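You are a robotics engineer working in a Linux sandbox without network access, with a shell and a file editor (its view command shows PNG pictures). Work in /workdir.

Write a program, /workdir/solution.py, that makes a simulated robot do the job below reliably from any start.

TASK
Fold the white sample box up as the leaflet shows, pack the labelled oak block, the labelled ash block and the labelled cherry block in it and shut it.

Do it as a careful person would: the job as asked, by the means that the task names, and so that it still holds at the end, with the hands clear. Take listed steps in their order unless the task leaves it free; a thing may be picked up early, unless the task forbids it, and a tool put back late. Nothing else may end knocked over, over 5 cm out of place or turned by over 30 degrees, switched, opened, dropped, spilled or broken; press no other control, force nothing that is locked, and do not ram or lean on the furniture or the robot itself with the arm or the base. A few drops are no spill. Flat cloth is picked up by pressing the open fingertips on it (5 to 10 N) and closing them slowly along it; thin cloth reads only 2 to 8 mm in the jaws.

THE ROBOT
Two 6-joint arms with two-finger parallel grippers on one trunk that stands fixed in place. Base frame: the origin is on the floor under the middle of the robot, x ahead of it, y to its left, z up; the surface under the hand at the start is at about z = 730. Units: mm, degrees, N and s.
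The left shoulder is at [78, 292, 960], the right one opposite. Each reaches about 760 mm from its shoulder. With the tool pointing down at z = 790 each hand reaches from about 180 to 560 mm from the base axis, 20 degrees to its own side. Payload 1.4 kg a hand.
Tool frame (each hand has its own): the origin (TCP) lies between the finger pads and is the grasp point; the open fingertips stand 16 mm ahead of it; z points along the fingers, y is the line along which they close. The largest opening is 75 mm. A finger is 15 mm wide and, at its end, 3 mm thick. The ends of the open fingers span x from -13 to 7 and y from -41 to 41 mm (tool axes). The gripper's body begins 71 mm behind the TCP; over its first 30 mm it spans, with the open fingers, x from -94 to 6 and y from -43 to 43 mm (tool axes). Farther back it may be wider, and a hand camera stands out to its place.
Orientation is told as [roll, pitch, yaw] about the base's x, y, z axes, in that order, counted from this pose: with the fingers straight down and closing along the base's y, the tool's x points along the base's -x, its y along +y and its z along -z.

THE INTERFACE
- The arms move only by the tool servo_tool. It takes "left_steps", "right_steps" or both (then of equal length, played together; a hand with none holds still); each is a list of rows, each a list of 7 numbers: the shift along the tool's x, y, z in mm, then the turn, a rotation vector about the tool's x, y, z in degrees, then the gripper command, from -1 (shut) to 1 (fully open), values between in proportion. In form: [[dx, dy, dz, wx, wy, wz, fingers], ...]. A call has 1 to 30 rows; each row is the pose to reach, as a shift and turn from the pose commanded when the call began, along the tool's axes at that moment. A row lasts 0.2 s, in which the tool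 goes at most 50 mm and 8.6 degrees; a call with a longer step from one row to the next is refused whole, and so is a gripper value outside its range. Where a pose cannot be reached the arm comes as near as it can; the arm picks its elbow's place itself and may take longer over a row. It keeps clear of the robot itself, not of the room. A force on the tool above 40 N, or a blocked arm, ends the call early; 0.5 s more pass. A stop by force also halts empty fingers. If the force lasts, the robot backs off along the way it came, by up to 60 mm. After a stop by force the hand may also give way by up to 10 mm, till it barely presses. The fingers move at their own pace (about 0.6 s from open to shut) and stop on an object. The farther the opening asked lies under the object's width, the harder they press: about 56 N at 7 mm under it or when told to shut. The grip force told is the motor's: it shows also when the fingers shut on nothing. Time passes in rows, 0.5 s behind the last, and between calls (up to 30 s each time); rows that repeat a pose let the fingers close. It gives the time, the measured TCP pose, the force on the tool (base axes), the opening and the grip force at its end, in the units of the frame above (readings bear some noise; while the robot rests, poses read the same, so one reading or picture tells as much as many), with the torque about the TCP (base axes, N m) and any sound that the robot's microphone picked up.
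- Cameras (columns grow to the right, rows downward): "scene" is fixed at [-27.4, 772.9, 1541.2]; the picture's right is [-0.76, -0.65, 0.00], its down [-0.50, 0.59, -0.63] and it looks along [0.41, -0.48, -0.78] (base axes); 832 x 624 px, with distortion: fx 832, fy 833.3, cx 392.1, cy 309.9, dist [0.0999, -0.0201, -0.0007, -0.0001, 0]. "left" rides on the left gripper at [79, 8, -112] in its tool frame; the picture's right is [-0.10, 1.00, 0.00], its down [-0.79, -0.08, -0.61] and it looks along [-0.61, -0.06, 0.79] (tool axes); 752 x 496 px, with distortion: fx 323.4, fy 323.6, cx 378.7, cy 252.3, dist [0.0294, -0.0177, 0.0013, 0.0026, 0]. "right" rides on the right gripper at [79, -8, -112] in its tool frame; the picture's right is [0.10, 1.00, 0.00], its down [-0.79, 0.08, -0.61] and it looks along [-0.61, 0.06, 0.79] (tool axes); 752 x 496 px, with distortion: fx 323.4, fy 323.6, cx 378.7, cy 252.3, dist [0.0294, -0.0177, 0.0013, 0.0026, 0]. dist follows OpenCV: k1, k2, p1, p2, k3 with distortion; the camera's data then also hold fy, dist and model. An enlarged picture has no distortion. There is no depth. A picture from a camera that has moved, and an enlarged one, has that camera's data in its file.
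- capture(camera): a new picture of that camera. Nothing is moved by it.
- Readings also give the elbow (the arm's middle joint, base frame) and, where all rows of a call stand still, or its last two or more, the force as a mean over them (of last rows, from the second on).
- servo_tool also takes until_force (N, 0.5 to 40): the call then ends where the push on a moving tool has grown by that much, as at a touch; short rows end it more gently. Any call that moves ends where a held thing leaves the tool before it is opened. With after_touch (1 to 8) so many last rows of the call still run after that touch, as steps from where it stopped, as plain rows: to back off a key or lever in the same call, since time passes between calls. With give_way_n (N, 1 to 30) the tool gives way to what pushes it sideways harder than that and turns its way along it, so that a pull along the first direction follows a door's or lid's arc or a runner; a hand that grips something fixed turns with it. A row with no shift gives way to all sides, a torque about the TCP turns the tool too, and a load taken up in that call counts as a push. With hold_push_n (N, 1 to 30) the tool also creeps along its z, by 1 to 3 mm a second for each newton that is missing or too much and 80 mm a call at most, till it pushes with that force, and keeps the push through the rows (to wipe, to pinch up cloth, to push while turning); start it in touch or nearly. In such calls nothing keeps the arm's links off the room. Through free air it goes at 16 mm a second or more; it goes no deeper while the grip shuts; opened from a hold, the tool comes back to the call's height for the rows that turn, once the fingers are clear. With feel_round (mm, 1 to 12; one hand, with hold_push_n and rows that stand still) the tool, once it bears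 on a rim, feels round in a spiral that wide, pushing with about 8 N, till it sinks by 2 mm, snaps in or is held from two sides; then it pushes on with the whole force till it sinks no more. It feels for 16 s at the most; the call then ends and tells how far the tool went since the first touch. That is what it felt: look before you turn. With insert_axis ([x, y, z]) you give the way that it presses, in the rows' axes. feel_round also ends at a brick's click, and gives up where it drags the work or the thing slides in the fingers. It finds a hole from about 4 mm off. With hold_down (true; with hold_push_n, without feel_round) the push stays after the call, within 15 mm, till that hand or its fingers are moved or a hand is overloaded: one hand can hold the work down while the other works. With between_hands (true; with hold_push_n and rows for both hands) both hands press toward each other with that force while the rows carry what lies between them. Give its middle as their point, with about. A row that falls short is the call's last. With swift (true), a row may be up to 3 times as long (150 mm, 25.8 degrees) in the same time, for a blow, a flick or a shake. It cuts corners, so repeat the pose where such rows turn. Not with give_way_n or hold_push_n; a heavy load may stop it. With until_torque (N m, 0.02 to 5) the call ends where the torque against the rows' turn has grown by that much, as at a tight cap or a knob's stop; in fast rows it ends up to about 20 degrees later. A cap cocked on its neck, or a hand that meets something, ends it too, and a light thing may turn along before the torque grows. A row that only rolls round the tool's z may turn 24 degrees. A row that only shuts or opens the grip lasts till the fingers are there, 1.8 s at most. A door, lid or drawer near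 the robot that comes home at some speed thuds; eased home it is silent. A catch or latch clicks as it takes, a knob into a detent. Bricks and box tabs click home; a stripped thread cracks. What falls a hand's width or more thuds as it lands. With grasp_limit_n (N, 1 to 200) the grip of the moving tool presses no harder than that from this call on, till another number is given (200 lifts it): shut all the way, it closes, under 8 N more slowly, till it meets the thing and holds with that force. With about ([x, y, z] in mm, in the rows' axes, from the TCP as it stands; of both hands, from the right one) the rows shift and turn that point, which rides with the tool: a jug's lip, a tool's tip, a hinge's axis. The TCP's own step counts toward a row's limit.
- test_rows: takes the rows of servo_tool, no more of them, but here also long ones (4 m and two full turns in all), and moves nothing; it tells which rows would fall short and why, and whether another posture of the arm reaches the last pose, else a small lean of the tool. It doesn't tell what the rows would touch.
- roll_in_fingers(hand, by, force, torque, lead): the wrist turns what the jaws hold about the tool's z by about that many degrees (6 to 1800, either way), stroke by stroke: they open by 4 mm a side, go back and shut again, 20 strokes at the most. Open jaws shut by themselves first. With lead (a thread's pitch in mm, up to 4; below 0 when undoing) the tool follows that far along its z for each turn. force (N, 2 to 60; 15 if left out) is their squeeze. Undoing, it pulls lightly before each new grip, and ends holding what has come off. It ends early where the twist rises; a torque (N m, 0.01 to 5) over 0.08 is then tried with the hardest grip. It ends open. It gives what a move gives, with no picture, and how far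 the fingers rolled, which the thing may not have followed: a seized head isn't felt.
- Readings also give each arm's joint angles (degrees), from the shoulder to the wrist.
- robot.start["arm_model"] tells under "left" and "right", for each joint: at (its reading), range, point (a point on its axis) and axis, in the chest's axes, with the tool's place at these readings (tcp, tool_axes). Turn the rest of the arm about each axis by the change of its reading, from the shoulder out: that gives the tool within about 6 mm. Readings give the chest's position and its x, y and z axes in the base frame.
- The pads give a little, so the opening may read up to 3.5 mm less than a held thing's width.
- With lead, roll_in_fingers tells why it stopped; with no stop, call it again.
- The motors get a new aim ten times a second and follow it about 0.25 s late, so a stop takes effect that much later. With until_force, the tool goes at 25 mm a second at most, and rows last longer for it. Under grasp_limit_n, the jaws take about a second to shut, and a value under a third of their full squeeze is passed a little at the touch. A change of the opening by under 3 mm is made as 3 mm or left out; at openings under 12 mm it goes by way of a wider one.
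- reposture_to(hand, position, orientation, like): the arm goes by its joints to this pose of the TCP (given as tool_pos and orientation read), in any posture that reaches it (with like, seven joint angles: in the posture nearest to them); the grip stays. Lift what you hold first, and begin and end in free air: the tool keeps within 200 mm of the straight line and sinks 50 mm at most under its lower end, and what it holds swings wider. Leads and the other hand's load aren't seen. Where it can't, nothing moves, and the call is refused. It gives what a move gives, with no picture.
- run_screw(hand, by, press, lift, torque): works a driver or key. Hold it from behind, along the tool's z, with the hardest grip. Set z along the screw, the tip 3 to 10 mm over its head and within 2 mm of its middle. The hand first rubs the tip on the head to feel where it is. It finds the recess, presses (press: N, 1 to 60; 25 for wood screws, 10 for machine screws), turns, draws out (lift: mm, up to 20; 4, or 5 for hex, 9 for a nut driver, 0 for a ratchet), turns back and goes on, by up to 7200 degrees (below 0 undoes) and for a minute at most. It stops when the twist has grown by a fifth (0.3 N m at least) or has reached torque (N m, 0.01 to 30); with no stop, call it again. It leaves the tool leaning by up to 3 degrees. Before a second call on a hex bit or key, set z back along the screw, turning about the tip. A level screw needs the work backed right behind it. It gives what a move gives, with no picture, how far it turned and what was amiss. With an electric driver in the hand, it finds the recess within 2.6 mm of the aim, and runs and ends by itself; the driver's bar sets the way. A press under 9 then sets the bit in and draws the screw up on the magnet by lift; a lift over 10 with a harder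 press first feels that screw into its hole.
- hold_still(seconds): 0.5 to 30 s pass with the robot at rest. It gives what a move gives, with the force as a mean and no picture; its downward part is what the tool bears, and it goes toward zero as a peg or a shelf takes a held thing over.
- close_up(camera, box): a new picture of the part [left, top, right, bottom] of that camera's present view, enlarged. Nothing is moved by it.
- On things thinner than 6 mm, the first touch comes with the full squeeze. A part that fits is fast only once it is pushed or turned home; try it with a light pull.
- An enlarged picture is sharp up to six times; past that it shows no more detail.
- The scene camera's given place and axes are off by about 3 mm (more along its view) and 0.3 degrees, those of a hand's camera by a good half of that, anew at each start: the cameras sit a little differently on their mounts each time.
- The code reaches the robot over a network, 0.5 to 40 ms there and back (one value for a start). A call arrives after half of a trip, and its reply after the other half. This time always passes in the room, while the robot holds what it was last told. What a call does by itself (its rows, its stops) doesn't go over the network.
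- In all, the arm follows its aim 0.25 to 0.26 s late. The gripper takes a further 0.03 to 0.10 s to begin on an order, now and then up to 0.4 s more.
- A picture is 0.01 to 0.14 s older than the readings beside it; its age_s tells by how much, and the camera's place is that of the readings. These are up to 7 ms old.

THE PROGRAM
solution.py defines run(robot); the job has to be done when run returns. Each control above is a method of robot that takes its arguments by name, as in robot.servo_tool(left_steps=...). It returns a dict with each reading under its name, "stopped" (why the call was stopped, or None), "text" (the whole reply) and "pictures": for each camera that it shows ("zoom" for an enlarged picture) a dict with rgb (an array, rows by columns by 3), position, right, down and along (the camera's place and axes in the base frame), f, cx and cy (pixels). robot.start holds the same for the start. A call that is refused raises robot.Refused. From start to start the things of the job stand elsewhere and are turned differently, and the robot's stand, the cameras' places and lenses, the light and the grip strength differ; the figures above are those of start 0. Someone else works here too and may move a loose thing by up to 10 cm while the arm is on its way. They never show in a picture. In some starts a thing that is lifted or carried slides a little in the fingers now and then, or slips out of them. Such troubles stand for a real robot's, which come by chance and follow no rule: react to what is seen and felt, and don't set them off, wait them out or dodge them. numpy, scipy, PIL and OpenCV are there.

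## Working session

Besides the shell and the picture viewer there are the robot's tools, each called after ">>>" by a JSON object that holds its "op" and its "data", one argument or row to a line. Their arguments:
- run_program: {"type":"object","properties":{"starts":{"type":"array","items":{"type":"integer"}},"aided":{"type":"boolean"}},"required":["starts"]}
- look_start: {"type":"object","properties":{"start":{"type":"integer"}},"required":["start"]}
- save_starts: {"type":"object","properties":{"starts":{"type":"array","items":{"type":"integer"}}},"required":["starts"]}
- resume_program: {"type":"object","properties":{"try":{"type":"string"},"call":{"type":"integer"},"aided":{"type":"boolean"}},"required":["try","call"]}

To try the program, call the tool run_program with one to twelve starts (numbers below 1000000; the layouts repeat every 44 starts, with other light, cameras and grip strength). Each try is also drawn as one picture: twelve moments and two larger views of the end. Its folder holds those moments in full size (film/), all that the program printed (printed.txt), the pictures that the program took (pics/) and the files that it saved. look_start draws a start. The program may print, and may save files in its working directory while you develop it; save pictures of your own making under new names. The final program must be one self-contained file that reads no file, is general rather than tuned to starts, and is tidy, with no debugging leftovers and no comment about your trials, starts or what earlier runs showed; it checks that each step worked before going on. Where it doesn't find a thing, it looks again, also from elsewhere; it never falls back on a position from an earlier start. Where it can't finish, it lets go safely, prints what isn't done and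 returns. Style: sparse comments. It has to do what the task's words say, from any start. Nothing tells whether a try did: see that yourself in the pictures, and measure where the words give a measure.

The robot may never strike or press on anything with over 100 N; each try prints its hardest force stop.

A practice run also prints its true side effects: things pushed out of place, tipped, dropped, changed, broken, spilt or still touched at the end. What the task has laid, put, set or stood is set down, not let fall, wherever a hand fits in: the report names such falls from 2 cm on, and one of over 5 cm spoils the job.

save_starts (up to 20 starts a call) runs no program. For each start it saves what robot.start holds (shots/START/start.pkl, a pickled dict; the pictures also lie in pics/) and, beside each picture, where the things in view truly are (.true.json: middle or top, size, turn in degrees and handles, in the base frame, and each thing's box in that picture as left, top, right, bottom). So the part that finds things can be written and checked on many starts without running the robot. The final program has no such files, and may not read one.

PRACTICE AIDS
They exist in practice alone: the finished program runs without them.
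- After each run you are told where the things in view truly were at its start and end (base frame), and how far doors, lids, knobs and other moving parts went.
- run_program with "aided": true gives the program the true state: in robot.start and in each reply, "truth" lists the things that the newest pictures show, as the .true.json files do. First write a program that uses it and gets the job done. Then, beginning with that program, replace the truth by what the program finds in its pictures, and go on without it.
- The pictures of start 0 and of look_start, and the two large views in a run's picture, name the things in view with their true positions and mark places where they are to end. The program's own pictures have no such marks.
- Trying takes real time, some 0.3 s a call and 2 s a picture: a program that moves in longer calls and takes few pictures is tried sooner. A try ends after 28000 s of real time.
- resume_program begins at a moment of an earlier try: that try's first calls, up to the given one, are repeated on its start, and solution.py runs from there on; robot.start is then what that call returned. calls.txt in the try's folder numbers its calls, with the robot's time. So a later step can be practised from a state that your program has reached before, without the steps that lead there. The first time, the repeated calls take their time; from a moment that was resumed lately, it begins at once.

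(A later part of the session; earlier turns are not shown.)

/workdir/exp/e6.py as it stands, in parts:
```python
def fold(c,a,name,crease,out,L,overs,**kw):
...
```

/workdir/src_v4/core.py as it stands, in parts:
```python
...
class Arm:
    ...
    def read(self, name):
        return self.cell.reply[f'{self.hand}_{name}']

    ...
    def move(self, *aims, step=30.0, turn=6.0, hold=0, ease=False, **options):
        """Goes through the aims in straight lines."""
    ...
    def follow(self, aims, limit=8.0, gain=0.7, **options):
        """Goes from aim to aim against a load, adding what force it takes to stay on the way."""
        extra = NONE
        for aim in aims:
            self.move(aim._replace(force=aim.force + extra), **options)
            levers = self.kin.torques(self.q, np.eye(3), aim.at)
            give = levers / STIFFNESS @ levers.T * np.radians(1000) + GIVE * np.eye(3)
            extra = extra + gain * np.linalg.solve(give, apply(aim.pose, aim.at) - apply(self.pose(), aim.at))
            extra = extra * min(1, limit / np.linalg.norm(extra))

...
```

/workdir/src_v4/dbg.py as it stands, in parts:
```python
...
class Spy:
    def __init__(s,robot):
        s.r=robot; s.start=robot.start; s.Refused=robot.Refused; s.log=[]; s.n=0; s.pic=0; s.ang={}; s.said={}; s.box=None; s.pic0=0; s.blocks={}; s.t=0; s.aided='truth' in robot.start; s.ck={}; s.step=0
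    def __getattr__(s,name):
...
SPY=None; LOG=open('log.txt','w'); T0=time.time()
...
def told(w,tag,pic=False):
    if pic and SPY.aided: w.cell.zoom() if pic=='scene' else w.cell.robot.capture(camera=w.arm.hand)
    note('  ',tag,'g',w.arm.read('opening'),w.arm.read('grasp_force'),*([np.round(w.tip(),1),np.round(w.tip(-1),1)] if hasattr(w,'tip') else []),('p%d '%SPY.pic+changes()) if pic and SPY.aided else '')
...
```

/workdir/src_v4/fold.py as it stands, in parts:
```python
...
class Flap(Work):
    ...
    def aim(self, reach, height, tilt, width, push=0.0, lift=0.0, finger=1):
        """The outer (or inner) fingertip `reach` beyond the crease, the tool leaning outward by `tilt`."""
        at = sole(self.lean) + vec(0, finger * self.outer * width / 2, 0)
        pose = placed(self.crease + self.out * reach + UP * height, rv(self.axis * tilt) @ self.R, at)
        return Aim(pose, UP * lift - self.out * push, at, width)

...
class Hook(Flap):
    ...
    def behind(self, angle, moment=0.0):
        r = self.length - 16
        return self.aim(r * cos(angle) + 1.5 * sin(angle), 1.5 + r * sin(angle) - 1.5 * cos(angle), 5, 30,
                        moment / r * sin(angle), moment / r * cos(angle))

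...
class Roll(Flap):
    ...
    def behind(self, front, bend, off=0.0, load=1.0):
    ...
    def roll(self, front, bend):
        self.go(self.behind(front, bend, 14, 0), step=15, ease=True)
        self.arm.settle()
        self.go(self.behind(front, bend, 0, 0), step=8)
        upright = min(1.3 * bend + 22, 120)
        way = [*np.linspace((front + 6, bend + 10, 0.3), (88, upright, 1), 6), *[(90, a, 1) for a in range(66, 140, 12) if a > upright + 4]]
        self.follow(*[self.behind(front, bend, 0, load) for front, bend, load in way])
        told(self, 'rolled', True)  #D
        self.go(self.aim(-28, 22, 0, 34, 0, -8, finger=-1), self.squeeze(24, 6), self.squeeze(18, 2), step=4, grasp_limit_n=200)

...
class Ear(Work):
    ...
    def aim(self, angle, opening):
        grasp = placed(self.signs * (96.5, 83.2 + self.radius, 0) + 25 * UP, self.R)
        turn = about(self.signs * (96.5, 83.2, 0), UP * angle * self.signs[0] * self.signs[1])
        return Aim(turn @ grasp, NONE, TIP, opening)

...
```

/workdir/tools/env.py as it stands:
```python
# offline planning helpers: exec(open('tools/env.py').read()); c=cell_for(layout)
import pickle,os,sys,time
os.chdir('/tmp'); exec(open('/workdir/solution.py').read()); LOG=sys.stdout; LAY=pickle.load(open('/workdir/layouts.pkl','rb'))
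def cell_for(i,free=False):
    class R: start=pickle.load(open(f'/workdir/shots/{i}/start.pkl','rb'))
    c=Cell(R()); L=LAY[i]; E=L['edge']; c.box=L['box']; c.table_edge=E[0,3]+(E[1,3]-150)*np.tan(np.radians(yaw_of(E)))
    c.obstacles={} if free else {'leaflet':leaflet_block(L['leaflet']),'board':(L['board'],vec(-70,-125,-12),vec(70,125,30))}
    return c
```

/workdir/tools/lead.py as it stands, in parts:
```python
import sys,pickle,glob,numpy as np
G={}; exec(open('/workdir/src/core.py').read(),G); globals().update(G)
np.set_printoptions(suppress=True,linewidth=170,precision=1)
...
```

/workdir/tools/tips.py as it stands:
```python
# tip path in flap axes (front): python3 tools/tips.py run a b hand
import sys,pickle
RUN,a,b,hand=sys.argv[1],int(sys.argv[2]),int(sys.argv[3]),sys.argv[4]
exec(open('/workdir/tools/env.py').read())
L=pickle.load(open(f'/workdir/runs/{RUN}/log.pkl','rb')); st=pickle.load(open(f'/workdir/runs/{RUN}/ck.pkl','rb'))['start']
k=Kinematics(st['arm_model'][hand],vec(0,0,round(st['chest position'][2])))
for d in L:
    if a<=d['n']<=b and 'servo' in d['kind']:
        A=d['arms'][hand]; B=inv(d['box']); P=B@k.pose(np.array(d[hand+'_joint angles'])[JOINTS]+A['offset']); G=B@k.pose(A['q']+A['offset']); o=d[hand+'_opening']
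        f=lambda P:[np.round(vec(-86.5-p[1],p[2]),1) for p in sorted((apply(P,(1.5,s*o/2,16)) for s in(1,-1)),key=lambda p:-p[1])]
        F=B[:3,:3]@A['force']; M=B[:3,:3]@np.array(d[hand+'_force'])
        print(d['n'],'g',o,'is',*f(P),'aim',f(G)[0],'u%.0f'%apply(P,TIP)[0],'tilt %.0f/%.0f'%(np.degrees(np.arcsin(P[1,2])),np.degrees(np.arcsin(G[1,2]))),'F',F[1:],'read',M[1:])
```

```bash
cd /workdir; cat src/plan.py src/cell.py
```

```text
# ---------------------------------------------------------------- keeping clear

# Balls in tool axes (x, y, z, radius); a finger's y counts outward from its pad.
FINGER = np.array([(1.5, 1, 10, 6), (-3, 3, -3, 9), (-3, 4, -20, 11), (-22, 4, -14, 9), (-5, 9, -42, 14),
                   (-42, 7, -36, 13), (-30, 12, -56, 15), (-66, 10, -52, 13), (-89, 14, -64, 15), (-44, 12, -74, 15),
                   (-3, 15, -57, 13)])
HOUSING = np.array([(x, y, -75, 22) for x in (-10, -44, -78) for y in (-24, 24)]
                   + [(-44, 0, z, 33) for z in (-112, -145, -175)]
                   + [(5, 0, -122, 13), (32, 0, -122, 12), (58, 0, -122, 12), (87, 0, -123, 19)])
HAND = np.r_[FINGER, FINGER * vec(1, -1, 1, 1), HOUSING][:, :3]
SPREAD = np.outer(np.repeat([0.5, -0.5, 0], [len(FINGER), len(FINGER), len(HOUSING)]), [0, 1, 0])
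RADII = np.r_[FINGER[:, 3], FINGER[:, 3], HOUSING[:, 3], 34, 36, 36, 44, 42, 42, 42, 42, 46, 42, 42]
BERTH = RADII + np.r_[np.zeros(len(HAND) + 3), 0, 8, 16, 26, 36, 45, 45, 45]  # what the other arm has to keep off
TIPS = [0, 1, len(FINGER), len(FINGER) + 1]
PLATFORM = vec(-300, -440, 795), vec(175, 440, 868)


def balls(arm, poses, opening):
    """Centres of the balls that cover the arm, for each pose."""
    own = HAND + np.multiply.outer(opening, SPREAD)
    shoulder, elbow, knuckle, wrist, across = arm.kin.shape(poses)[2]
    links = ([wrist + 74 * across, (2 * wrist + knuckle) / 3 + 66 * across, (2 * wrist + knuckle) / 3 - 10 * across]
             + [knuckle + (elbow - knuckle) * k for k in np.linspace(0, 1, 6)]
             + [elbow + (shoulder - elbow) * k for k in (0.25, 0.5)])
    return np.concatenate([own @ poses[:, :3, :3].transpose(0, 2, 1) + poses[:, None, :3, 3], np.stack(links, 1)], 1)


def outside(points, low, high):
    d = np.maximum(low - points, points - high)
    return np.linalg.norm(np.maximum(d, 0), axis=-1) + np.minimum(d.max(-1), 0)


def apart(centres, points):
    """For each set of balls, its distance from the points."""
    return (cdist(centres.reshape(-1, 3), points).min(1).reshape(len(centres), -1) - RADII).min(1)


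def between(centres, others):
    """For each set of balls, its distance from all sets of the other arm."""
    distances = cdist(centres.reshape(-1, 3), others.reshape(-1, 3)) - np.tile(BERTH, len(others))
    return (distances.min(1).reshape(len(centres), -1) - BERTH).min(1)


def bulk(arm, q=None):
    """The arm's balls in that posture, or as it stands."""
    return balls(arm, arm.kin.pose((arm.q if q is None else q) + arm.offset)[None], arm.opening)


def body_room(arm, centres):
    """How far the balls are from the robot's platform, and the hand from its own shoulder and upper arm."""
    hand, shoulder = centres[:, :len(HAND)], arm.kin.points[0] * (1, 1, 0)
    own = np.concatenate([centres[:, -2:], np.broadcast_to(shoulder + np.outer((890, 960), UP), (len(centres), 2, 3))], 1)
    near = np.linalg.norm(hand[:, :, None] - own[:, None], axis=-1) - RADII[:len(HAND), None] - (42, 42, 58, 70)
    return np.minimum((outside(centres, *PLATFORM) - RADII).min(1), near.min((1, 2)))


def room(cell, arm, poses, opening, at_block=False):
    """For each pose, how far the arm is from its limits and from the fixed things."""
    centres = balls(arm, poses, opening)
    margins = [2 * arm.kin.inverse(poses)[1], body_room(arm, centres),
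               np.delete(centres[..., 2] - RADII - TABLE, TIPS, 1).min(1) * 3]
    if not at_block:
        # A finger that came down on card beyond the table's edge would tip the box off.
        margins.append(np.maximum(centres[:, TIPS, 0] - cell.table_edge - 15, 4 * (centres[:, TIPS, 2] - TABLE - 23)).min(1))
    for name, (frame, low, high) in cell.obstacles.items():
        if not (at_block and name == 'board'):
            margins.append((outside(apply(inv(frame), centres), low, high) - RADII).min(1))
    return np.min(margins, 0)


def loaded(cell, arm, aims):
    """Room for the stacked aims and for the poses commanded to exert their forces, and how far those lead."""
    q = arm.kin.inverse(aims.pose)[0] - arm.offset
    led = arm.kin.pose(q + arm.kin.torques(q, aims.force, aims.at) / STIFFNESS)
    centres = balls(arm, led, aims.opening)
    margin = np.min([room(cell, arm, aims.pose, aims.opening), 4 * arm.kin.inverse(led)[1] + 4, body_room(arm, centres)], 0)
    return margin, centres, np.linalg.norm(led[:, :3, 3] - aims.pose[:, :3, 3], axis=1)


def backed(pose, distance):
    return pose @ T(p=-UP * distance)


def raised(pose, height):
    return T(p=UP * max(0.0, TABLE + height - apply(pose, TIP)[2])) @ pose


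def way_room(cell, arm, stops, others):
    """The least room on a way that goes by the joints from stop to stop."""
    q = np.concatenate([np.linspace(a, b, int(np.abs(b - a).max() / 3) + 2)[1:] for a, b in zip(stops, stops[1:])])
    poses = arm.kin.pose(q + arm.offset)
    centres = balls(arm, poses, arm.opening)
    return min(room(cell, arm, poses, arm.opening).min(), apart(centres, cell.card()).min(),
               centres[:, TIPS, 2].min() - TABLE - 12, between(centres, others).min() - 8)


def posture(arm, pose):
    (q,), (slack,) = arm.kin.inverse(pose[None])
    return q - arm.offset if slack > -1 else None


def route(cell, arm, start, end, others):
    """The shortest way between two postures that is clear, and by how much it has less room than its ends allow."""
    here, there = arm.kin.pose(np.array([start, end]) + arm.offset)
    ways, dice = [[start, end]], np.random.default_rng(cell.failures.total())
    for height in (90, 140, 200):
        for stops in ((raised(here, height), raised(there, height)), (backed(here, height - 50), backed(there, height - 50))):
            ways.append([start, *(q for q in (posture(arm, pose) for pose in stops) if q is not None), end])
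    for i in range(120):
        way = ways[1 + i % 6]
        middle = (way[1] + way[-2] + arm.rest * i / 60) / (2 + i / 60) + dice.normal(0, 8 + i / 6, 6)
        if np.all(np.abs(middle - arm.kin.limits.mean(1)) < np.ptp(arm.kin.limits, axis=1) / 2 - 4):
            ways.append([start, way[1], middle, way[-2], end])
    enough = min(16.0, way_room(cell, arm, [end, end], others) - 2, way_room(cell, arm, [start, start], others) - 2)
    margins = []
    for i, way in enumerate(ways):
        margins.append(way_room(cell, arm, way, others))
        if max(margins) >= enough - i / 25:
            break
    best = int(np.argmax(margins))
    return ways[best][1:], enough - margins[best] if margins[best] > min(enough - 5, 0) else np.inf


def convoy(cell, *orders):
    """Each order lists the arms that move in turn, with their postures; plays the first order that is clear."""
    options = []
    for order in orders:
        at, legs, lack = {arm: arm.q for arm in cell.arms.values()}, [], 0.0
        for arm, end in order:
            if end is None:
                raise NoWay('a pose is out of reach')
            others = bulk(cell.other(arm), at[cell.other(arm)])
            if between(bulk(arm, end), others)[0] < 0:
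                lack = np.inf
            if lack < np.inf and np.abs(end - at[arm]).max() > 0.2:
                stops, short = route(cell, arm, at[arm], end, others)
                at[arm], legs, lack = end, legs + [(arm, stops)], max(lack, short)
        options.append((lack, legs))
        if lack < 5:
            break
    lack, legs = min(options, key=lambda option: option[0])
    if lack == np.inf:
        raise NoWay('there is no clear way')
    for arm, stops in legs:
        if arm.adrift:
            arm.anchor()
        arm.swing(*stops)


def travel(cell, arm, pose):
    convoy(cell, [(arm, posture(arm, pose))])


def retreat(cell, arm, distance):
    """Draws the hand back and up, as far as the arm can and by the line that has most room."""
    here, others, options = arm.goal(), bulk(cell.other(arm)), []
    for upward in (0.5, 0.0, 1.0):
        way = unit(upward * UP - (1 - upward) * here[:3, 2]) * distance
        poses = np.array([T(p=way * share) @ here for share in np.linspace(0, 1, 9)])
        margin = np.minimum(room(cell, arm, poses, arm.opening), between(balls(arm, poses, arm.opening), others) - 4)
        count = np.argmax(np.r_[margin < min(margin[0], 2) - 1, True])
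        options.append((count, poses[count - 1]))
    arm.move(Aim(max(options, key=lambda option: option[0])[1]), step=15)


def park(cell, arm):
    other = cell.other(arm)
    convoy(cell, [(arm, arm.rest)], [(other, other.rest), (arm, arm.rest)])


def bring(cell, arm, aim, *later):
    """To the aim, with the other arm sent to rest if it is in the way there or at the later aims."""
    arm.opening = aim.opening
    other, aims = cell.other(arm), stacked([aim, *later])
    centres = np.r_[balls(arm, aims.pose, aims.opening), loaded(cell, arm, aims)[1]]
    go, yields = (arm, posture(arm, aim.pose)), (other, other.rest)
    orders = [go], [yields, go], [(arm, arm.rest), yields, go]
    convoy(cell, *orders[int(between(centres, bulk(other)).min() < 30):])


def bring_both(cell, arm, aim, others_aim):
    other = cell.other(arm)
    arm.opening, other.opening = aim.opening, others_aim.opening
    one, two = (arm, posture(arm, aim.pose)), (other, posture(other, others_aim.pose))
    rests = (other, other.rest), (arm, arm.rest)
    convoy(cell, [one, two], [two, one], [rests[0], one, two], [rests[1], two, one], [*rests, two, one], [*rests[::-1], one, two])

# ---------------------------------------------------------------- looking

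class Cell:
    """The robot, and what is known of the things before it."""

    def __init__(self, robot):
        self.robot, self.reply, self.heard = robot, robot.start, ''
        self.box, self.angles, self.locked = flat_pose(400, 170, 0), dict.fromkeys(CREASES, 0.0), set()
        self.mount_errors = {name: np.zeros(6) for name in MOUNT}
        self.obstacles, self.table_edge = {}, 0.0
        self.chosen, self.failures = None, Counter()
        self.arms = {hand: Arm(self, hand) for hand in ('left', 'right')}

    def other(self, arm):
        return self.arms['left' if arm.hand == 'right' else 'right']

    def card(self, names=PANELS, above=8.0):
        return apply(self.box, card_points(self.angles, names, above))

    def order(self, control, **arguments):
        self.reply = getattr(self.robot, control)(**arguments)
        self.heard += self.reply.get('heard') or ''
        return self.reply

    def wait(self, seconds=0.5):
        self.order('hold_still', seconds=seconds)

    def look(self, name):
        return View(self, name, self.robot.capture(camera=name)['pictures'][name])

    def zoom(self):
        scene = self.robot.start['pictures']['scene']
        local = apply(inv(camera_pose(scene)), self.card(above=-9)[:-1])
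        pixels = local[:, :2] / local[:, 2:] * scene['f'] + (scene['cx'], scene['cy'])
        part = np.clip([pixels.min(0) - 45, pixels.max(0) + 45], 0, scene['rgb'].shape[1::-1]).astype(int)
        return View(self, 'scene', self.robot.close_up(camera='scene', box=part.ravel().tolist())['pictures']['zoom'])


def in_sight(cameras, points):
    """For each place of a hand's camera, the share of the points that the gripper leaves in its picture."""
    local = (points - cameras[:, None, :3, 3]) @ cameras[:, :3, :3]
    x, y = np.moveaxis(local[..., :2] / np.maximum(local[..., 2:], 1), -1, 0)
    return ((np.abs(x) < 1.08) & (y > -0.73) & (y < 0.9 * np.maximum(0, np.abs(x) - 0.35) - 0.2)).mean(1)


def lookouts(arm, middle, distances, slants, count=4000):
    """Places of the arm's camera that have the middle in the upper half of the picture."""
    low, high = (-180, slants[0], -180, -28, distances[0]), (180, slants[1], 180, -20, distances[1])
    draws = np.random.default_rng(len(arm.cell.failures)).uniform(low, high, (count, 5))
    rays = Rotation.from_euler('ZYZ', draws[:, :3] + (0, 180, 0), degrees=True)
    cameras = np.tile(np.eye(4), (count, 1, 1))
    cameras[:, :3, :3] = (rays * Rotation.from_euler('X', draws[:, 3:4], degrees=True)).as_matrix()
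    cameras[:, :3, 3] = middle - draws[:, 4:] * rays.apply(UP)
    return cameras


def go_look(cell, arm, points, earlier=(), distances=(270, 400), slants=(15, 50), focus=None):
    """Takes the arm's camera to where it sees these points, in a posture unlike those of earlier views."""
    focus, other, now = points if focus is None else focus, cell.other(arm), arm.goal() @ arm.mount
    middle = (points.min(0) + points.max(0) + 2 * focus.mean(0)) / 4
    cameras = np.r_[[now], lookouts(arm, middle, distances, slants)]
    q, slack = arm.kin.inverse(cameras @ inv(arm.mount))
    rays = cameras[:, :3, 3] - middle
    distance = np.linalg.norm(rays, axis=1)
    merit = 20 * in_sight(cameras, points) + 20 * in_sight(cameras, focus) - np.abs(q - arm.q).max(1) / 25 - distance / 50
    merit += np.minimum(rays[:, 1] * (1 if arm.hand == 'left' else -1), 60) / 25
    merit[0] += 3 if distances[0] < distance[0] < distances[1] + 30 and rays[0, 2] > distance[0] * cos(slants[1] + 3) else -99
    if len(earlier):
        merit += np.minimum(cdist(q, np.array(earlier)).min(1), 80) / 4
    best = np.argsort(-merit)
    best = best[slack[best] > 6][:300]
    poses = cameras[best] @ inv(arm.mount)
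    centres = balls(arm, poses, 75.0)
    margin = np.min([room(cell, arm, poses, 75.0) + 10, apart(centres, cell.card()), centres[:, TIPS, 2].min(1) - TABLE - 55,
                     between(centres, bulk(other)) - 10], 0)
    for i in best[margin > 25][:4]:
        with suppress(Trouble):
            return travel(cell, arm, cameras[i] @ inv(arm.mount)) if i else None


def check(cell, *worked):
    """Looks at the box with all cameras, and again from elsewhere while they leave doubt."""
    box, angles, views = cell.box, dict(cell.angles), []
    shown = {name for crease in worked for name in family(crease)}
    for again in range(4):
        points = cell.card(above=-9)[:-1:6]
        for arm in cell.arms.values():
            go_look(cell, arm, points, [view.q for view in views if view.arm is arm], focus=cell.card(shown or PANELS, -9)[:-1:3])
        cell.wait()
        views = views[-3:] + [cell.look('left'), cell.look('right'), cell.zoom() if again < 2 else cell.look('scene')]
        doubts = track(cell, views, worked)
        found, share = support(cell, views)
        report(cell, views, worked, doubts)  #D
        if found < 60 or share < 0.6:
            cell.box, cell.angles = box, dict(angles)
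        elif again or share > 0.7 and all(doubts[name] < 3 or name == 'inner' for name in worked):
            return
    raise Trouble('the box is not to be seen')


def glance(cell, arm):
    """Just before a hand touches the box: whether it is still there, and just where as seen from this hand."""
    cell.wait()
    last, views = cell.box, [cell.look(arm.hand), cell.look('scene')]
    locate(cell, views)
    if np.any(np.greater(gap(last, cell.box), (7, 2.5))):
        raise Trouble('the box has moved')
    cell.box = last
    refine(cell, views[:1], (3, 2, 1.5), {name: 2.0 for name in CREASES if cell.angles[name] > 3}, shift=2.0)
    glanced(cell, views, last)  #D


def calibrate(cell):
    """Finds the flat blank, and learns from views of it how the arms' readings and the cameras' places are off."""
    views = [cell.look('scene')]
    cell.box = search(views, lambda eye: box_edges(flat_pose(400, 170, 0), cell.angles, eye), flat_pose(400, 170, 0), 220, 60, 12)[0]
    refine(cell, views, (12, 8, 5, 3, 2), {}, True)
    sights, points = [cell.look(hand) for hand in cell.arms], cell.card(above=-9)[:-1:6]
    for view in sights:
        register(cell, views, view)
    sights = [views[0], *sights]
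    frame, score = find_leaflet(sights)
    cell.obstacles['leaflet'] = leaflet_block(T(p=(-25, 0, 0)) @ frame, 240) if score > 20 else leaflet_block(flat_pose(530, 0, 0), 900)
    postures = {arm: [arm.q] for arm in cell.arms.values()}
    for _ in range(7):
        for arm, earlier in postures.items():
            go_look(cell, arm, points, earlier, (200, 330), (10, 55))
            earlier.append(arm.q)
        cell.wait()
        for hand in cell.arms:
            register(cell, views, cell.look(hand))
    for view in sights:
        view.locate()
    frame, score = find_leaflet(sights)
    if score > 20:
        cell.obstacles['leaflet'] = leaflet_block(frame)
    calibrated(cell, views, frame, score)  #D
    enough = all(sum(view.arm is arm for view in views) >= 4 for arm in postures)
    return sights + views[-6:] if enough and support(cell, [cell.look('scene')])[1] > 0.72 else None


def scout(cell, arm, spot, earlier=(), radius=130):
    """The blocks that this hand's camera sees from above the spot."""
    ring = np.arange(0, 360, 20)
    go_look(cell, arm, spot + radius * np.c_[cos(ring), sin(ring), 0 * ring], earlier, (280, 420), (0, 28 + 6 * len(earlier)))
    cell.wait()
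    return blocks_in(cell, cell.look(arm.hand), spot, radius + 110)


def blocks_in(cell, view, spot, span):
    board, *corners = cell.obstacles['board']
    blocks = []
    for block in find_blocks(view, spot, span, TABLE + BOARD[2] + BLOCK[2]):
        ray = apply(block.pose, (LABEL_PLACE, 0, BLOCK[2] / 2)) - view.eye
        drop = 0 if outside(apply(inv(board), block.pose[:3, 3]), *corners) < 0 else BOARD[2] - CARD / 2
        blocks.append(block._replace(pose=T(p=-drop * ray / ray[2]) @ block.pose))
    spotted(cell, view, blocks)  #D
    return blocks


def find_board(cell, views):
    """The board lies under the row of blocks."""
    arm, earlier = cell.arms['right'], []
    blocks = max((blocks_in(cell, view, vec(450, -180, TABLE), 320) for view in views), key=len)
    for place in [(450, -200), (300, -280), (600, -200), (450, -380), (450, -50), (450, -200)]:
        spot = np.mean([block.pose[:3, 3] for block in blocks], 0) if blocks else vec(*place, TABLE + 30)
        blocks = scout(cell, arm, spot, earlier)
        earlier.append(arm.q)
        if len(blocks) >= 3:
            break
    if not blocks:
        raise Trouble('the blocks are not to be seen')
    middle = np.median([block.pose[:3, 3] for block in blocks], 0)
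    yaw = np.median([wrap(yaw_of(inv(blocks[0].pose) @ block.pose), 180) for block in blocks]) + yaw_of(blocks[0].pose)
    return flat_pose(*middle[:2], yaw), -BOARD / 2 * (1, 1, 2), vec(*BOARD[:2] / 2, BOARD[2] + BLOCK[2])


def survey(cell):
    # Till the board is found, it may lie anywhere.
    cell.obstacles['board'] = flat_pose(0, 0, 0), vec(-2000, -2000, -99), vec(2000, 2000, 35)
    for _ in range(3):
        views = calibrate(cell)
        if views:
            break
        for arm in cell.arms.values():
            arm.offset[:] = 0
            park(cell, arm)
        cell.wait()
    else:
        raise Trouble('the blank is not to be seen')
    cell.obstacles['board'] = find_board(cell, views[:3])
    cell.table_edge = find_table_edge(cell, views)
    note('board', cell.obstacles['board'][0][:2, 3], round(yaw_of(cell.obstacles['board'][0])), 'edge', cell.table_edge)  #D
    check(cell)
```

```bash
cd /workdir; for p in "7 541" "35 771" "3 548" "5 474" "19 830" "16 595" "14 659"; do set -- $p; echo "== $1"; a=$(awk -v n=$2 '$1>n && /glance/{k++; if(k==2){print $1; exit}}' runs/085_start$1/log.txt); python3 tools/tips.py 085_start$1 $((a+8)) $((a+20)) right | cut -c1-120; done
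```

```text
== 7
562 g 44.6 is [-16.2  70.4] [28.4 70.5] aim [-15.1  69.8] u-33 tilt -0/0 F [ 1.7 -0.9] read [-5.5  0.9]
563 g 54.4 is [-25.9  64.9] [28.5 65.5] aim [-27.8  65.3] u-33 tilt -1/0 F [ 1.8 -1.6] read [-2.1  2.5]
564 g 58.3 is [-28.5  59.7] [29.8 61.6] aim [-33.7  59.6] u-34 tilt -2/0 F [ 0.3 -6.2] read [-3.5  8.2]
565 g 61.9 is [-30.   56.1] [31.8 58.2] aim [-37.3  52.3] u-34 tilt -2/0 F [ 0.7 -6.3] read [-2.6  9.5]
566 g 61.9 is [-30.8  52.1] [31.1 54.2] aim [-38.5  44.2] u-35 tilt -2/0 F [ 1.8 -7.7] read [-4.2 11.6]
567 g 53.3 is [-31.   49.1] [22.3 50.3] aim [-36.6  36.4] u-35 tilt -1/0 F [  3.2 -10.5] read [-6.3 17.4]
568 g 45.7 is [-30.3  45.3] [15.4 45.9] aim [-33.4  30.2] u-34 tilt -1/0 F [  4.2 -14.1] read [-5.1 22.7]
569 g 41.8 is [-34.2   0.9] [7.6 1.1] aim [-29.2  24.7] u-40 tilt -0/0 F [  3.8 -15.4] read [0.9 9.1]
571 g 18.0 is [-16.2   2.5] [1.8 2.6] aim [-15.6  12.7] u-38 tilt -0/0 F [ 0. -2.] read [0.3 0.1]
572 g 18.0 is [-15.    3.9] [3.  3.9] aim [-15.6  12.7] u-37 tilt 0/0 F [ 0. -2.] read [ 4.8 -4.5]
573 g 8.3 is [-6.8  5. ] [1.5 5.1] aim [-6.8 13.3] u-37 tilt -0/0 F [0. 2.] read [ 3.3 -2.2]
574 g 8.3 is [-6.1  3.1] [2.2 3.1] aim [-6.8 12.7] u-38 tilt -0/0 F [ 0. -2.] read [3.4 0.4]
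== 35
792 g 27.2 is [-3.6 72.6] [23.6 72.4] aim [-0.9 72. ] u-36 tilt 0/0 F [1.7 0.1] read [-2.2  0.1]
793 g 41.1 is [-15.8  72.1] [25.3 71.8] aim [-13.8  70.3] u-36 tilt 0/0 F [ 1.8 -0.5] read [-3.2  1.3]
794 g 51.9 is [-24.9  67.6] [27.  67.9] aim [-25.9  66.4] u-37 tilt -0/0 F [ 1.9 -1.5] read [-5.  2.]
795 g 58.8 is [-32.3  55.6] [26.5 56.4] aim [-34.2  59. ] u-37 tilt -1/0 F [ 0.3 -6.6] read [-1.   7.8]
796 g 62.7 is [-33.3  53. ] [29.4 54.1] aim [-38.   51.7] u-37 tilt -1/0 F [ 0.2 -5.7] read [-1.4  7.7]
797 g 62.6 is [-34.3  49.8] [28.3 50.8] aim [-39.1  43.6] u-38 tilt -1/0 F [ 0.8 -6.4] read [-2.4 10.5]
798 g 54.6 is [-37.2  34.6] [17.4 34.8] aim [-37.5  35.8] u-36 tilt -0/0 F [ 1.7 -9. ] read [-2.   8.1]
799 g 46.9 is [-43.2  14.9] [ 3.7 13.9] aim [-34.2  29.6] u-43 tilt 1/0 F [ 1.6 -9.4] read [0.9 3.2]
800 g 43.4 is [-38.3  11.9] [ 5.1 11. ] aim [-30.2  24.1] u-43 tilt 1/0 F [ 0.  -6.5] read [2.9 2.1]
802 g 16.0 is [-14.4   8.3] [1.6 8.2] aim [-14.9  12.1] u-44 tilt 0/0 F [ 0. -2.] read [0.3 0.7]
803 g 16.7 is [-16.3   8.4] [0.4 8.3] aim [-15.2  12.1] u-44 tilt 0/0 F [ 0. -2.] read [-1.2 -1.7]
804 g 8.2 is [-7.9  8.7] [0.3 8.7] aim [-7.  12.7] u-43 tilt -0/0 F [0. 2.] read [ 1.1 -3.3]
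== 3
569 g 56.4 is [-26.5  59.2] [29.8 55.1] aim [-29.4  57. ] u-37 tilt 4/4 F [ 2.2 -2.8] read [-4.6  4.9]
570 g 59.4 is [-27.4  54.1] [32.  51.7] aim [-33.8  53.5] u-38 tilt 2/4 F [ 0.9 -7.8] read [-4.4  7.8]
571 g 62.2 is [-29.5  51. ] [32.7 49.7] aim [-37.1  46.2] u-39 tilt 1/2 F [ 1.5 -8.1] read [-4.2 10. ]
572 g 62.0 is [-30.4  46. ] [31.6 45.7] aim [-38.2  38.1] u-38 tilt 0/1 F [ 2.6 -9.5] read [-4.9 13. ]
573 g 53.5 is [-31.1  43.2] [22.4 43.9] aim [-36.3  30.4] u-38 tilt -1/-0 F [  3.7 -11.9] read [-6.2 16.8]
574 g 46.3 is [-44.3  -5.1] [ 2.  -5.4] aim [-33.3  24.1] u-47 tilt 0/-0 F [  4. -14.] read [-2.8  7.9]
575 g 43.3 is [-39.8  -3.8] [ 3.5 -4.3] aim [-29.6  18.7] u-45 tilt 1/-0 F [ 1.9 -8.9] read [4.4 4.2]
577 g 38.1 is [-34.5  -3.1] [ 3.6 -3.4] aim [-25.3   6.6] u-45 tilt 0/-0 F [ 0. -2.] read [ 1.8 -1.7]
578 g 37.8 is [-33.1  -2.3] [ 4.7 -2.7] aim [-21.2   7.3] u-44 tilt 1/-0 F [0. 2.] read [ 4.9 -6.2]
579 g 37.7 is [-33.1  -1.5] [ 4.6 -1.9] aim [-21.1   7.3] u-44 tilt 1/-0 F [0. 2.] read [ 4.9 -5.9]
580 g 37.5 is [-33.    0.4] [4.4 1.1] aim [-21.   6.] u-44 tilt -1/-3 F [0. 2.] read [-0.3 -1.8]
581 g 37.4 is [-32.5  -2.1] [ 4.9 -3.4] aim [-20.9   8.5] u-44 tilt 2/3 F [0. 2.] read [ 7.3 -7.4]
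== 5
495 g 27.9 is [-1.5 72.3] [26.4 72.2] aim [-0.8 72.2] u-32 tilt 0/-0 F [ 1.5 -0.4] read [-3.6 -0.6]
496 g 41.9 is [-15.7  70.4] [26.2 70.1] aim [-13.6  70.6] u-33 tilt 0/-0 F [ 1.8 -0.8] read [-3.5  1.4]
497 g 52.4 is [-22.6  67.8] [29.8 68.2] aim [-25.4  66.6] u-33 tilt -0/-0 F [ 1.8 -1.2] read [-6.   1.4]
498 g 58.3 is [-28.5  58.1] [29.8 58.9] aim [-33.2  59.3] u-34 tilt -1/-0 F [ 0.4 -6.2] read [-1.2  9.5]
499 g 62.3 is [-30.   54.7] [32.3 55.8] aim [-37.  52.] u-34 tilt -1/-0 F [ 0.8 -6. ] read [-3.9  8.6]
500 g 62.0 is [-30.4  51.4] [31.6 52.6] aim [-38.   43.9] u-34 tilt -1/-0 F [ 1.7 -7.1] read [-5.  11.9]
501 g 53.6 is [-30.7  44.7] [22.9 45.3] aim [-36.2  36.1] u-34 tilt -1/-0 F [  2.9 -10.1] read [-6.1 14.1]
502 g 47.1 is [-45.4   5.4] [1.6 4.5] aim [-33.5  29.9] u-42 tilt 1/-0 F [  3.9 -13.6] read [-0.2  4.7]
503 g 44.3 is [-39.5   4.9] [4.8 4.3] aim [-29.9  24.4] u-41 tilt 1/-0 F [ 1.6 -8. ] read [3.3 1.8]
505 g 40.6 is [-35.7   4.3] [4.9 4.7] aim [-26.4  12.4] u-40 tilt -1/-0 F [ 0. -2.] read [ 7.7 -4.1]
506 g 40.6 is [-31.8   5.4] [8.8 5.5] aim [-22.4  13. ] u-38 tilt 0/-0 F [0. 2.] read [ 7.9 -8.2]
507 g 40.3 is [-30.9   5.4] [9.4 5.5] aim [-22.2  13. ] u-38 tilt -0/-0 F [0. 2.] read [ 7.4 -8.9]
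== 19
851 g 54.4 is [-26.5  62.9] [27.9 63.3] aim [-29.5  62.4] u-33 tilt -0/0 F [ 2.3 -1.8] read [-6.6  2.9]
852 g 58.3 is [-30.5  55.6] [27.8 56.7] aim [-35.2  57.1] u-33 tilt -1/0 F [ 0.9 -6.6] read [-4.1  6.4]
853 g 62.1 is [-31.9  51.6] [30.2 52.9] aim [-38.9  49.8] u-34 tilt -1/0 F [ 1.3 -6.2] read [-2.5  9.2]
854 g 62.0 is [-32.9  49. ] [29.1 50.2] aim [-40.1  41.7] u-34 tilt -1/0 F [ 2.2 -7.1] read [-2.3 12.1]
855 g 53.6 is [-32.6  44.8] [21.  45.4] aim [-38.3  33.9] u-34 tilt -1/0 F [ 3.4 -9.8] read [-6.5 15.7]
856 g 47.1 is [-45.7   0.5] [ 1.4 -0.1] aim [-35.6  27.7] u-46 tilt 1/0 F [  4.6 -13.6] read [-2.3  4.6]
857 g 42.5 is [-39.4   1.4] [3.1 1.1] aim [-31.   22.2] u-45 tilt 0/0 F [ 2.2 -7.9] read [0.2 0.2]
858 g 42.5 is [-39.2   0.8] [3.3 0.1] aim [-31.   22.2] u-46 tilt 1/0 F [ 2.2 -7.9] read [2.7 2.7]
860 g 38.7 is [-34.3   1.2] [4.4 0.9] aim [-27.5  10.2] u-44 tilt 0/0 F [ 0. -2.] read [ 5.9 -6.7]
861 g 38.3 is [-33.7   2.3] [4.6 1.9] aim [-23.3  10.8] u-43 tilt 1/0 F [0. 2.] read [ 7.7 -7.9]
862 g 38.1 is [-33.5   2.3] [4.6 1.9] aim [-23.2  10.8] u-43 tilt 1/0 F [0. 2.] read [ 8.2 -8.2]
863 g 38.0 is [-33.1   6.1] [4.9 7.2] aim [-23.1   9.6] u-43 tilt -2/-3 F [0. 2.] read [-1.9 -3.2]
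== 16
615 g 56.3 is [-26.7  61.7] [29.6 61.9] aim [-30.4  61.6] u18 tilt -0/0 F [ 1.7 -2. ] read [-11.1   2. ]
616 g 59.2 is [-29.8  54.7] [29.4 55.6] aim [-34.9  57.9] u18 tilt -1/0 F [ 0.3 -6.7] read [-1.3  6.2]
617 g 61.8 is [-30.8  53.4] [31.  54.5] aim [-38.   50.6] u19 tilt -1/0 F [ 0.6 -6.1] read [-7.8  7.1]
618 g 61.8 is [-31.5  49.5] [30.3 50.7] aim [-39.2  42.5] u17 tilt -1/0 F [ 1.6 -7.1] read [ 0.6 11.4]
619 g 54.1 is [-31.8  47.2] [22.3 48.1] aim [-37.8  34.7] u18 tilt -1/0 F [ 2.8 -9.5] read [-12.4  14. ]
620 g 42.9 is [-46.7   1.4] [-3.8  0.1] aim [-32.7  28.5] u13 tilt 2/0 F [  4.2 -13.3] read [7.7 1.2]
622 g 47.4 is [-48.7   0.5] [-1.3 -0.8] aim [-48.9   1.5] u13 tilt 2/2 F [0. 0.] read [2.  0.7]
623 g 47.4 is [-48.7   0.5] [-1.3 -0.8] aim [-48.9   1.5] u13 tilt 2/2 F [0. 0.] read [1.1 0.7]
624 g 47.4 is [-48.7   0.5] [-1.3 -0.8] aim [-48.9   1.5] u13 tilt 2/2 F [0. 0.] read [1.6 0.1]
625 g 47.4 is [-48.6   0.4] [-1.3 -0.8] aim [-48.6   0.4] u12 tilt 1/2 F [0. 0.] read [-3.8  3. ]
626 g 74.9 is [-61.6   0.8] [13.3 -1.1] aim [-62.4   0.8] u13 tilt 1/2 F [0. 0.] read [-0.6  1. ]
627 g 74.9 is [-61.6  68.4] [13.3 67.1] aim [-61.4  70.8] u14 tilt 1/2 F [0. 0.] read [ 0.  -2.2]
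== 14
680 g 24.6 is [ 0.5 73.8] [24.8 70.2] aim [ 3.6 72. ] u-33 tilt 8/8 F [ 1.6 -1.1] read [-4.2  2. ]
681 g 38.4 is [-12.7  72.7] [25.4 67.8] aim [-9.8 70.8] u-34 tilt 7/7 F [ 1.7 -1.7] read [-1.6  1.1]
682 g 52.3 is [-20.5  69. ] [31.6 64.3] aim [-23.6  67. ] u-35 tilt 5/5 F [ 1.7 -2.4] read [-4.2  3.2]
683 g 59.2 is [-27.2  55.4] [32.  52.8] aim [-32.3  58.9] u-36 tilt 2/3 F [ 0.4 -7.8] read [-1.2  7.5]
684 g 61.9 is [-27.5  48. ] [34.4 46.9] aim [-35.5  51.6] u-37 tilt 1/2 F [ 0.7 -7.3] read [-4.3  6.9]
685 g 61.9 is [-29.3  47.5] [32.6 47.8] aim [-36.8  43.5] u-36 tilt -0/1 F [ 1.4 -7.3] read [-3.8  9.6]
686 g 53.8 is [-37.4  42.9] [16.4 42.7] aim [-35.1  35.8] u-34 tilt 0/0 F [ 2.5 -9.2] read [-4.7 11.6]
687 g 47.0 is [-40.7   1.2] [6.3 0.9] aim [-32.3  29.5] u-47 tilt 1/0 F [  2.7 -11.4] read [-3.6  5.3]
688 g 42.2 is [-32.5   2.2] [9.7 1.9] aim [-27.6  24.1] u-47 tilt 1/0 F [ 0.5 -7.1] read [5.3 1.3]
690 g 35.3 is [-12.2   4.6] [23.   5.7] aim [-22.5  12. ] u-48 tilt -1/0 F [ 0. -2.] read [-1.2  2.5]
691 g 34.4 is [-12.   11.7] [22.3 12.6] aim [-18.1  12.7] u-46 tilt -1/0 F [0. 2.] read [ 0.6 -1.3]
692 g 34.2 is [-11.9  11.7] [22.2 12.6] aim [-18.   12.7] u-46 tilt -1/0 F [0. 2.] read [ 1.2 -0.5]
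```

```bash
cd /workdir; cat tools/rollsim.py | head -70
```

```text
import numpy as np, itertools
cos=lambda a:np.cos(np.radians(a)); sin=lambda a:np.sin(np.radians(a)); vec=lambda *a:np.array(a,float)
L=vec(48.2,6.7,44.6)
def chain(a):
    s=np.cumsum(a,-1); p=np.cumsum(L[:,None]*np.stack([cos(s),sin(s)],-1),-2)+(0,1.5); return p,s[...,2]
def tip(front,bend,bites):
    top=min(.8*bend,90); p,s=chain(vec(front,top,bend-top)); edge=p[2]+1.5*vec(sin(s),-cos(s)); s=max(s,95)
    return edge-np.interp(s,*bites)*vec(cos(s),sin(s))+(2*max(sin(s),0),0)
def sim(cases,paths,mu):
    rest,mx,My=(np.array([c[i] for c in cases],float) for i in (1,2,3)); a=rest.copy(); n=len(a); anchor=np.full(n,np.nan); live=np.ones(n,bool); out=np.zeros((n,5)); 
    for P in paths:
        p,s=chain(a); t=np.c_[cos(s),sin(s)]; nn=np.c_[-sin(s),cos(s)]; d=P-p[:,1]; r=(d*t).sum(1); N=np.maximum(0,(d*nn).sum(1)+1.5)*3
        anchor=np.where((N==0)|np.isnan(anchor),r,anchor); Ft=np.clip((r-anchor)*3,-mu*N,mu*N); anchor=r-Ft/3
        F=N[:,None]*nn+Ft[:,None]*t; H=np.concatenate([np.tile([[[0,1.5]]],(n,1,1)),p[:,:2]],1); D=P[:,None]-H
        M=D[...,0]*F[:,None,1]-D[...,1]*F[:,None,0]; R=My*np.minimum(1,(a-rest)/(mx-rest)); R[:,0]+=np.clip(a[:,0]-60,0,30)*1.5+np.maximum(0,a[:,0]-90)*60
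        a=a+live[:,None]*(M-R)*vec(.002,.006,.006); live&=(r<44.6)|(N==0)&(s<120)
        out[live]=np.c_[a,s,np.maximum(out[:,4],a[:,0])][live]
    return out
C=[('079',(32,0,54),(62,18,99),(214,230,190)),('076',(25,24,3),(50,52,19),(214,200,205)),('pop',(52,34,72),(91,60,119),(214,200,190)),('virgin',(47,2,13),(86,20,32),(214,240,200)),
  ('top81',(47,44,13),(86,81,32),(214,190,200)),('top65',(47,33,13),(86,65,32),(214,195,200)),('inner70',(47,2,36),(86,20,70),(214,230,190)),('half',(47,25,13),(86,52,32),(214,200,200))]
def path(rest,bites,g0,g1,k):
    f,b=rest[0],rest[1]+rest[2]; b1=b+g1+k*b
    way=[(f,b),*np.linspace((f+8,b+g0),(88,b1),6),*[(90,a) for a in range(66,140,12) if a>b1+4],(90,145)]
    P=np.array([tip(*w,bites) for w in way]); P=np.r_[[P[0]+(14,0)],P]; s=np.r_[0,np.cumsum(np.linalg.norm(np.diff(P,axis=0),axis=1))]; u=np.linspace(0,s[-1],5000)
    return np.c_[np.interp(u,s,P[:,0]),np.interp(u,s,P[:,1])]
if __name__=='__main__':
  print([c[0] for c in C])
  for bites,k in [(((100,140,180),(22,14,11)),0),(((100,140,180),(22,14,11)),.3),(((100,160,200),(22,20,12)),0),(((100,160,200),(22,20,12)),.3),(((100,190,220),(24,22,12)),0),(((100,190,220),(24,22,12)),.3)]:
    paths=np.stack([path(c[1],bites,14,22,k) for c in C],1); print(bites,k)
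    for mu in (.3,.6,.9): print('  ',mu,' '.join('%3d/%3d(%2d)'%(o[0],o[3],o[4]) for o in sim(C,paths,mu)))
```

```bash
cd /workdir
python3 - <<'E'
import re
p='/workdir/src/core.py'; s=open(p).read()
s=s.replace("""            self.move(aim._replace(force=aim.force + extra), **options)
""","""            self.move(aim._replace(force=aim.force + extra), **options)
            SPY.watch and told(SPY.watch, 'step %s' % (aim.force + extra).round(1), True)  #D
""")
open(p,'w').write(s)
p='/workdir/src/dbg.py'; s=open(p).read()
s=s.replace("s.ck={}; s.step=0","s.ck={}; s.step=0; s.watch=None")
open(p,'w').write(s)
p='/workdir/src/fold.py'; s=open(p).read()
s=s.replace("""        self.follow(*[self.behind(front, bend, 0, load) for front, bend, load in way])
""","""        SPY.watch = self  #D
        self.follow(*[self.behind(front, bend, 0, load) for front, bend, load in way])
        SPY.watch = None  #D
""")
open(p,'w').write(s)
E
grep -n "ck" runs/085_start5/log.txt | sed -n '/^[0-9]*:4[5-9]/p'; cat tools/mk.sh; tools/mk.sh 'RESUME=("085_start5",455); LIMIT=480'
```

```text
11:48 check p22 t67 sup 603 0.97 err [-1.8  2.3  0.5]  |  box(422, 60, 0, 0) 
13:48 -- ck
14:48 -- ck
137:455 check p135 t782 sup 505 0.93 err [-1.4  2.7  0.2] front~43.1+-0.6 inner~36.4+-5.8 | front=43 top=23 inner=13 
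138:455 == locking the front wall t782 cpu92 wall979
139:455 -- ck
140:455 -- ck
145:474 check p140 t839 sup 676 0.92 err [-1.1  2.6  0.5] side+~83.4+-0.4 side-~82.4+-0.3 |  box(397, 101, 27, 0) 
#!/bin/bash
# mk.sh ['python lines appended']  : dev build;   mk.sh final : final build (lines ending #D dropped, #F kept)
cd /workdir; F="src/core.py src/model.py src/plan.py src/see.py src/find.py src/cell.py src/place.py src/fold.py src/pack.py src/lid.py src/main.py"
if [ "$1" = final ]; then cat $F | grep -v '#D$' | sed 's/  #F$//' > solution.py
else (cat $F | grep -v '#F$'; cat src/dbg.py; echo "$1") > solution.py; fi
python3 -m py_compile solution.py
```

>>> {"op": "resume_program", "data": {
  "try": "085_start5",
  "call": 455,
  "aided": true
}}

```text
start 5: the program ran to its end; ended at 924 s after 89 calls; force stops 0; side effects: none; picture: runs/086_start5/film.png
truly, at the start (base frame, mm): white sample box middle [422.0, 60.0, 731.0], turned 0.0 degrees; labelled oak block middle [519.0, -283.0, 751.0], turned -100.0 degrees; white sample box inside top [422.0, 61.0, 733.0], turned 0.0 degrees; labelled ash block middle [597.0, -298.0, 751.0], turned -100.0 degrees; labelled cherry block middle [676.0, -312.0, 751.0], turned -100.0 degrees; white sample box left side middle [301.0, 59.0, 731.0], turned to 0.0 degrees (shut 90.0, open 0.0); white sample box left front ear middle [302.0, -54.0, 731.0], turned to -0.0 degrees (shut 90.0, open 0.0); white sample box left back ear middle [300.0, 169.0, 731.0], turned to 0.0 degrees (shut 90.0, open 0.0); white sample box front wall middle [423.0, -51.0, 731.0], turned to -0.0 degrees (shut 90.0, open 0.0); white sample box wall top middle [423.0, -79.0, 731.0], turned to -0.0 degrees (shut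 90.0, open 0.0); white sample box back wall middle [421.0, 170.0, 731.0], turned to -0.0 degrees (shut 90.0, open 0.0); white sample box inner wall middle [423.0, -105.0, 731.0], turned to -0.0 degrees (shut 90.0, open 0.0); white sample box left lid wing middle [309.0, 278.0, 731.0], turned to 0.0 degrees (shut 90.0, open 0.0); white sample box right side middle [542.0, 61.0, 731.0], turned to 0.0 degrees (shut 90.0, open 0.0); white sample box lid middle [420.0, 276.0, 731.0], turned to 0.0 degrees (shut 90.0, open 0.0); white sample box right front ear middle [543.0, -52.0, 731.0], turned to -0.0 degrees (shut 90.0, open 0.0)
truly, at the end (base frame, mm): white sample box middle [399.0, 98.0, 732.0], turned 28.0 degrees; labelled oak block middle [519.0, -283.0, 751.0], turned -100.0 degrees; white sample box inside top [398.0, 99.0, 733.0], turned 28.0 degrees; labelled ash block middle [597.0, -298.0, 751.0], turned -100.0 degrees; labelled cherry block middle [676.0, -312.0, 751.0], turned -100.0 degrees; white sample box left back ear middle [299.0, 138.0, 756.0], turned to 92.2 degrees (shut 90.0, open 0.0); white sample box left side middle [313.0, 53.0, 756.0], turned to 88.6 degrees (shut 90.0, open 0.0); white sample box left lid wing middle [199.0, 241.0, 732.0], turned to 0.3 degrees (shut 90.0, open 0.0); white sample box back wall middle [348.0, 196.0, 732.0], turned to 0.0 degrees (shut 90.0, open 0.0); white sample box wall top middle [437.0, 23.0, 780.0], turned to 75.5 degrees (shut 90.0, open 0.0); white sample box lid middle [299.0, 289.0, 732.0], turned to -0.0 degrees (shut 90.0, open 0.0); white sample box right back ear middle [422.0, 204.0, 756.0], turned to 88.5 degrees (shut 90.0, open 0.0); white sample box inner wall middle [436.0, 27.0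, 758.0], turned to 103.4 degrees (shut 90.0, open 0.0); white sample box front wall middle [439.0, 21.0, 756.0], turned to 89.6 degrees (shut 90.0, open 0.0); white sample box lid flap middle [252.0, 379.0, 732.0], turned to 0.1 degrees (shut 90.0, open 0.0); white sample box right side middle [485.0, 142.0, 756.0], turned to 88.6 degrees (shut 90.0, open 0.0)
truly, parts that move: white sample box left side turns from 90 (shut) to 0 (open) degrees: 0 at the start, 0 to 139.4 on the way, 88.6 at the end; white sample box left front ear turns from 90 (shut) to 0 (open) degrees: -0 at the start, -7 to 164.6 on the way, 89.6 at the end; white sample box left back ear turns from 90 (shut) to 0 (open) degrees: 0 at the start, -7.2 to 164.1 on the way, 92.2 at the end; white sample box front wall turns from 90 (shut) to 0 (open) degrees: -0 at the start, -0.4 to 91.4 on the way, 89.6 at the end; white sample box wall top turns from 90 (shut) to 0 (open) degrees: -0 at the start, -3.3 to 78.6 on the way, 75.5 at the end; white sample box back wall turns from 90 (shut) to 0 (open) degrees: -0 at the start, -1.1 to 0.9 on the way, 0 at the end; white sample box inner wall turns from 90 (shut) to 0 (open) degrees: -0 at the start, -0 to 121.7 on the way, 103.4 at the end; white sample box left lid wing turns from 90 (shut) to 0 (open) degrees: 0 at the start, 0 to 0.3 on the way, 0.3 at the end
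[{'front': 85, 'top': 30, 'inner': 60}],
    ~~~~~~~^^^^^^^^^^^^^^^^^^^^^^^^^^^^^^^^^^^^^^^^^^^^^^^^^^^^^^^^^^^^^^^^^^^^^^^^^^^^^^^^^^^^^^^^^^^^^^^^^^^^^^^^^^^^^^^^
                      standing_on(BACK_SPOTS, 16.0), on_ridge()), ['front', 'inner'])
                      ^^^^^^^^^^^^^^^^^^^^^^^^^^^^^^^^^^^^^^^^^^^^^^^^^^^^^^^^^^^^^^^
  File "solution.py", line 1604, in perform
    checkpoint(cell)  #D
    ~~~~~~~~~~^^^^^^
  File "solution.py", line 2599, in checkpoint
    if LIMIT and SPY.n>LIMIT: raise KeyError('limit')
                              ^^^^^^^^^^^^^^^^^^^^^^^
KeyError: 'limit'
```

```bash
cd /workdir; cut -c1-190 runs/086_start5/log.txt | sed -n '/DO Roll/,/-- ck/p'
```

```text
473 DO Roll front right [-40.0, 1.0, 20.0, 0.0] score 17 hold [ 0. 65.] [ 0.  -0.7 -0.7] -16.0 hold [ 72.  -82.5] [-0.3 -0.2 -0.9] -22.0 at [396. 102.  27.]
478   glance p7 [-3.  -0.2  0.2] sup 83 0.81
480    touch left -0.9 -0.9
484   glance p9 [ 0.6 -0.8 -0.1] sup 154 0.93
490    step [-0.4  0.7  0.4] g 13.9 0.0 [44.8 68.1] [30.9 68.2] p10 front=56 top=26
492    step [-0.5  0.9  0. ] g 13.9 0.1 [32.6 71. ] [18.7 71.1] p11 front=64
494    step [-0.6  0.9 -0.1] g 13.9 0.0 [22.2 72.5] [ 8.3 72.5] p12 front=72
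496    step [-0.9  1.  -0.1] g 27.9 0.0 [25.6 72.9] [-2.3 72.9] p13 front=80 top=28
498    step [-1.2  1.2 -0.3] g 40.9 0.0 [24.1 72.1] [-16.8  72.2] p14 front=91 fe+=92
500    step [-1.2  1.2 -0.8] g 52.7 0.0 [27.4 69.4] [-25.3  69.3] p15 fe-=95 inner=19 top=38 fe+=97
502    step [-0.5 -0.1 -5.9] g 58.6 0.0 [28.1 60.1] [-30.5  59.2] p16 fe-=98 inner=29 top=50 fe+=100
504    step [-0.7  0.1 -5.6] g 62.3 0.0 [30.  57.4] [-32.3  56.2] p17 inner=35
506    step [-0.7  1.  -6.7] g 62.3 0.0 [29.3 53.4] [-33.   52.2] p18 inner=43
508    step [-0.5  2.3 -9.6] g 54.2 0.2 [12.7 32.3] [-41.5  32.1] p19 side-=85 fe-=94 inner=76 fe+=94
510    step [-0.6  1.5 -8.6] g 45.6 11.6 [ 2.3 13.8] [-43.3  14.3] p20 fe-=89 front=86 inner=87 top=40 fe+=89
512    step [-0.7 -0.4 -5.3] g 44.3 13.7 [ 4.3 13.8] [-40.   14.4] p21 inner=94 top=34
513    rolled g 44.3 13.7 [ 4.3 13.8] [-40.   14.4] p22 
515    hard g 8.4 43.5 [1.9 7.1] [-6.5  7. ] 
522   glance p24 [ 1.6 -1.6 -0.3] sup 51 0.69
523    held g 8.4 43.8 [1.8 5.5] [-6.6  5.4] p25 side-=88 front=91 inner=121 top=59 side+=88
526    ridge g 8.4 43.6 [1.7 5.5] [-6.7  5.5] p26 
526    presser [ 70.9 -80.5  49.7] [-5.0, -0.1, 24.4]
532    down g 9.0 11.6 [1. 1.] [-8.  1.] p27 inner=103 top=77
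532    presser [ 71.1 -79.5  47.6] [-1.4, 0.7, 23.2]
537    open g 74.7 0.2 [31.9 15.1] [-42.8  15.8] p28 
544 check p31 t924 sup 540 0.93 err [-1.8  2.  -0.5] front~89.1+-1.0 inner~95.3+-10.0 |  BAD inner:95/179
544 -- ck
```

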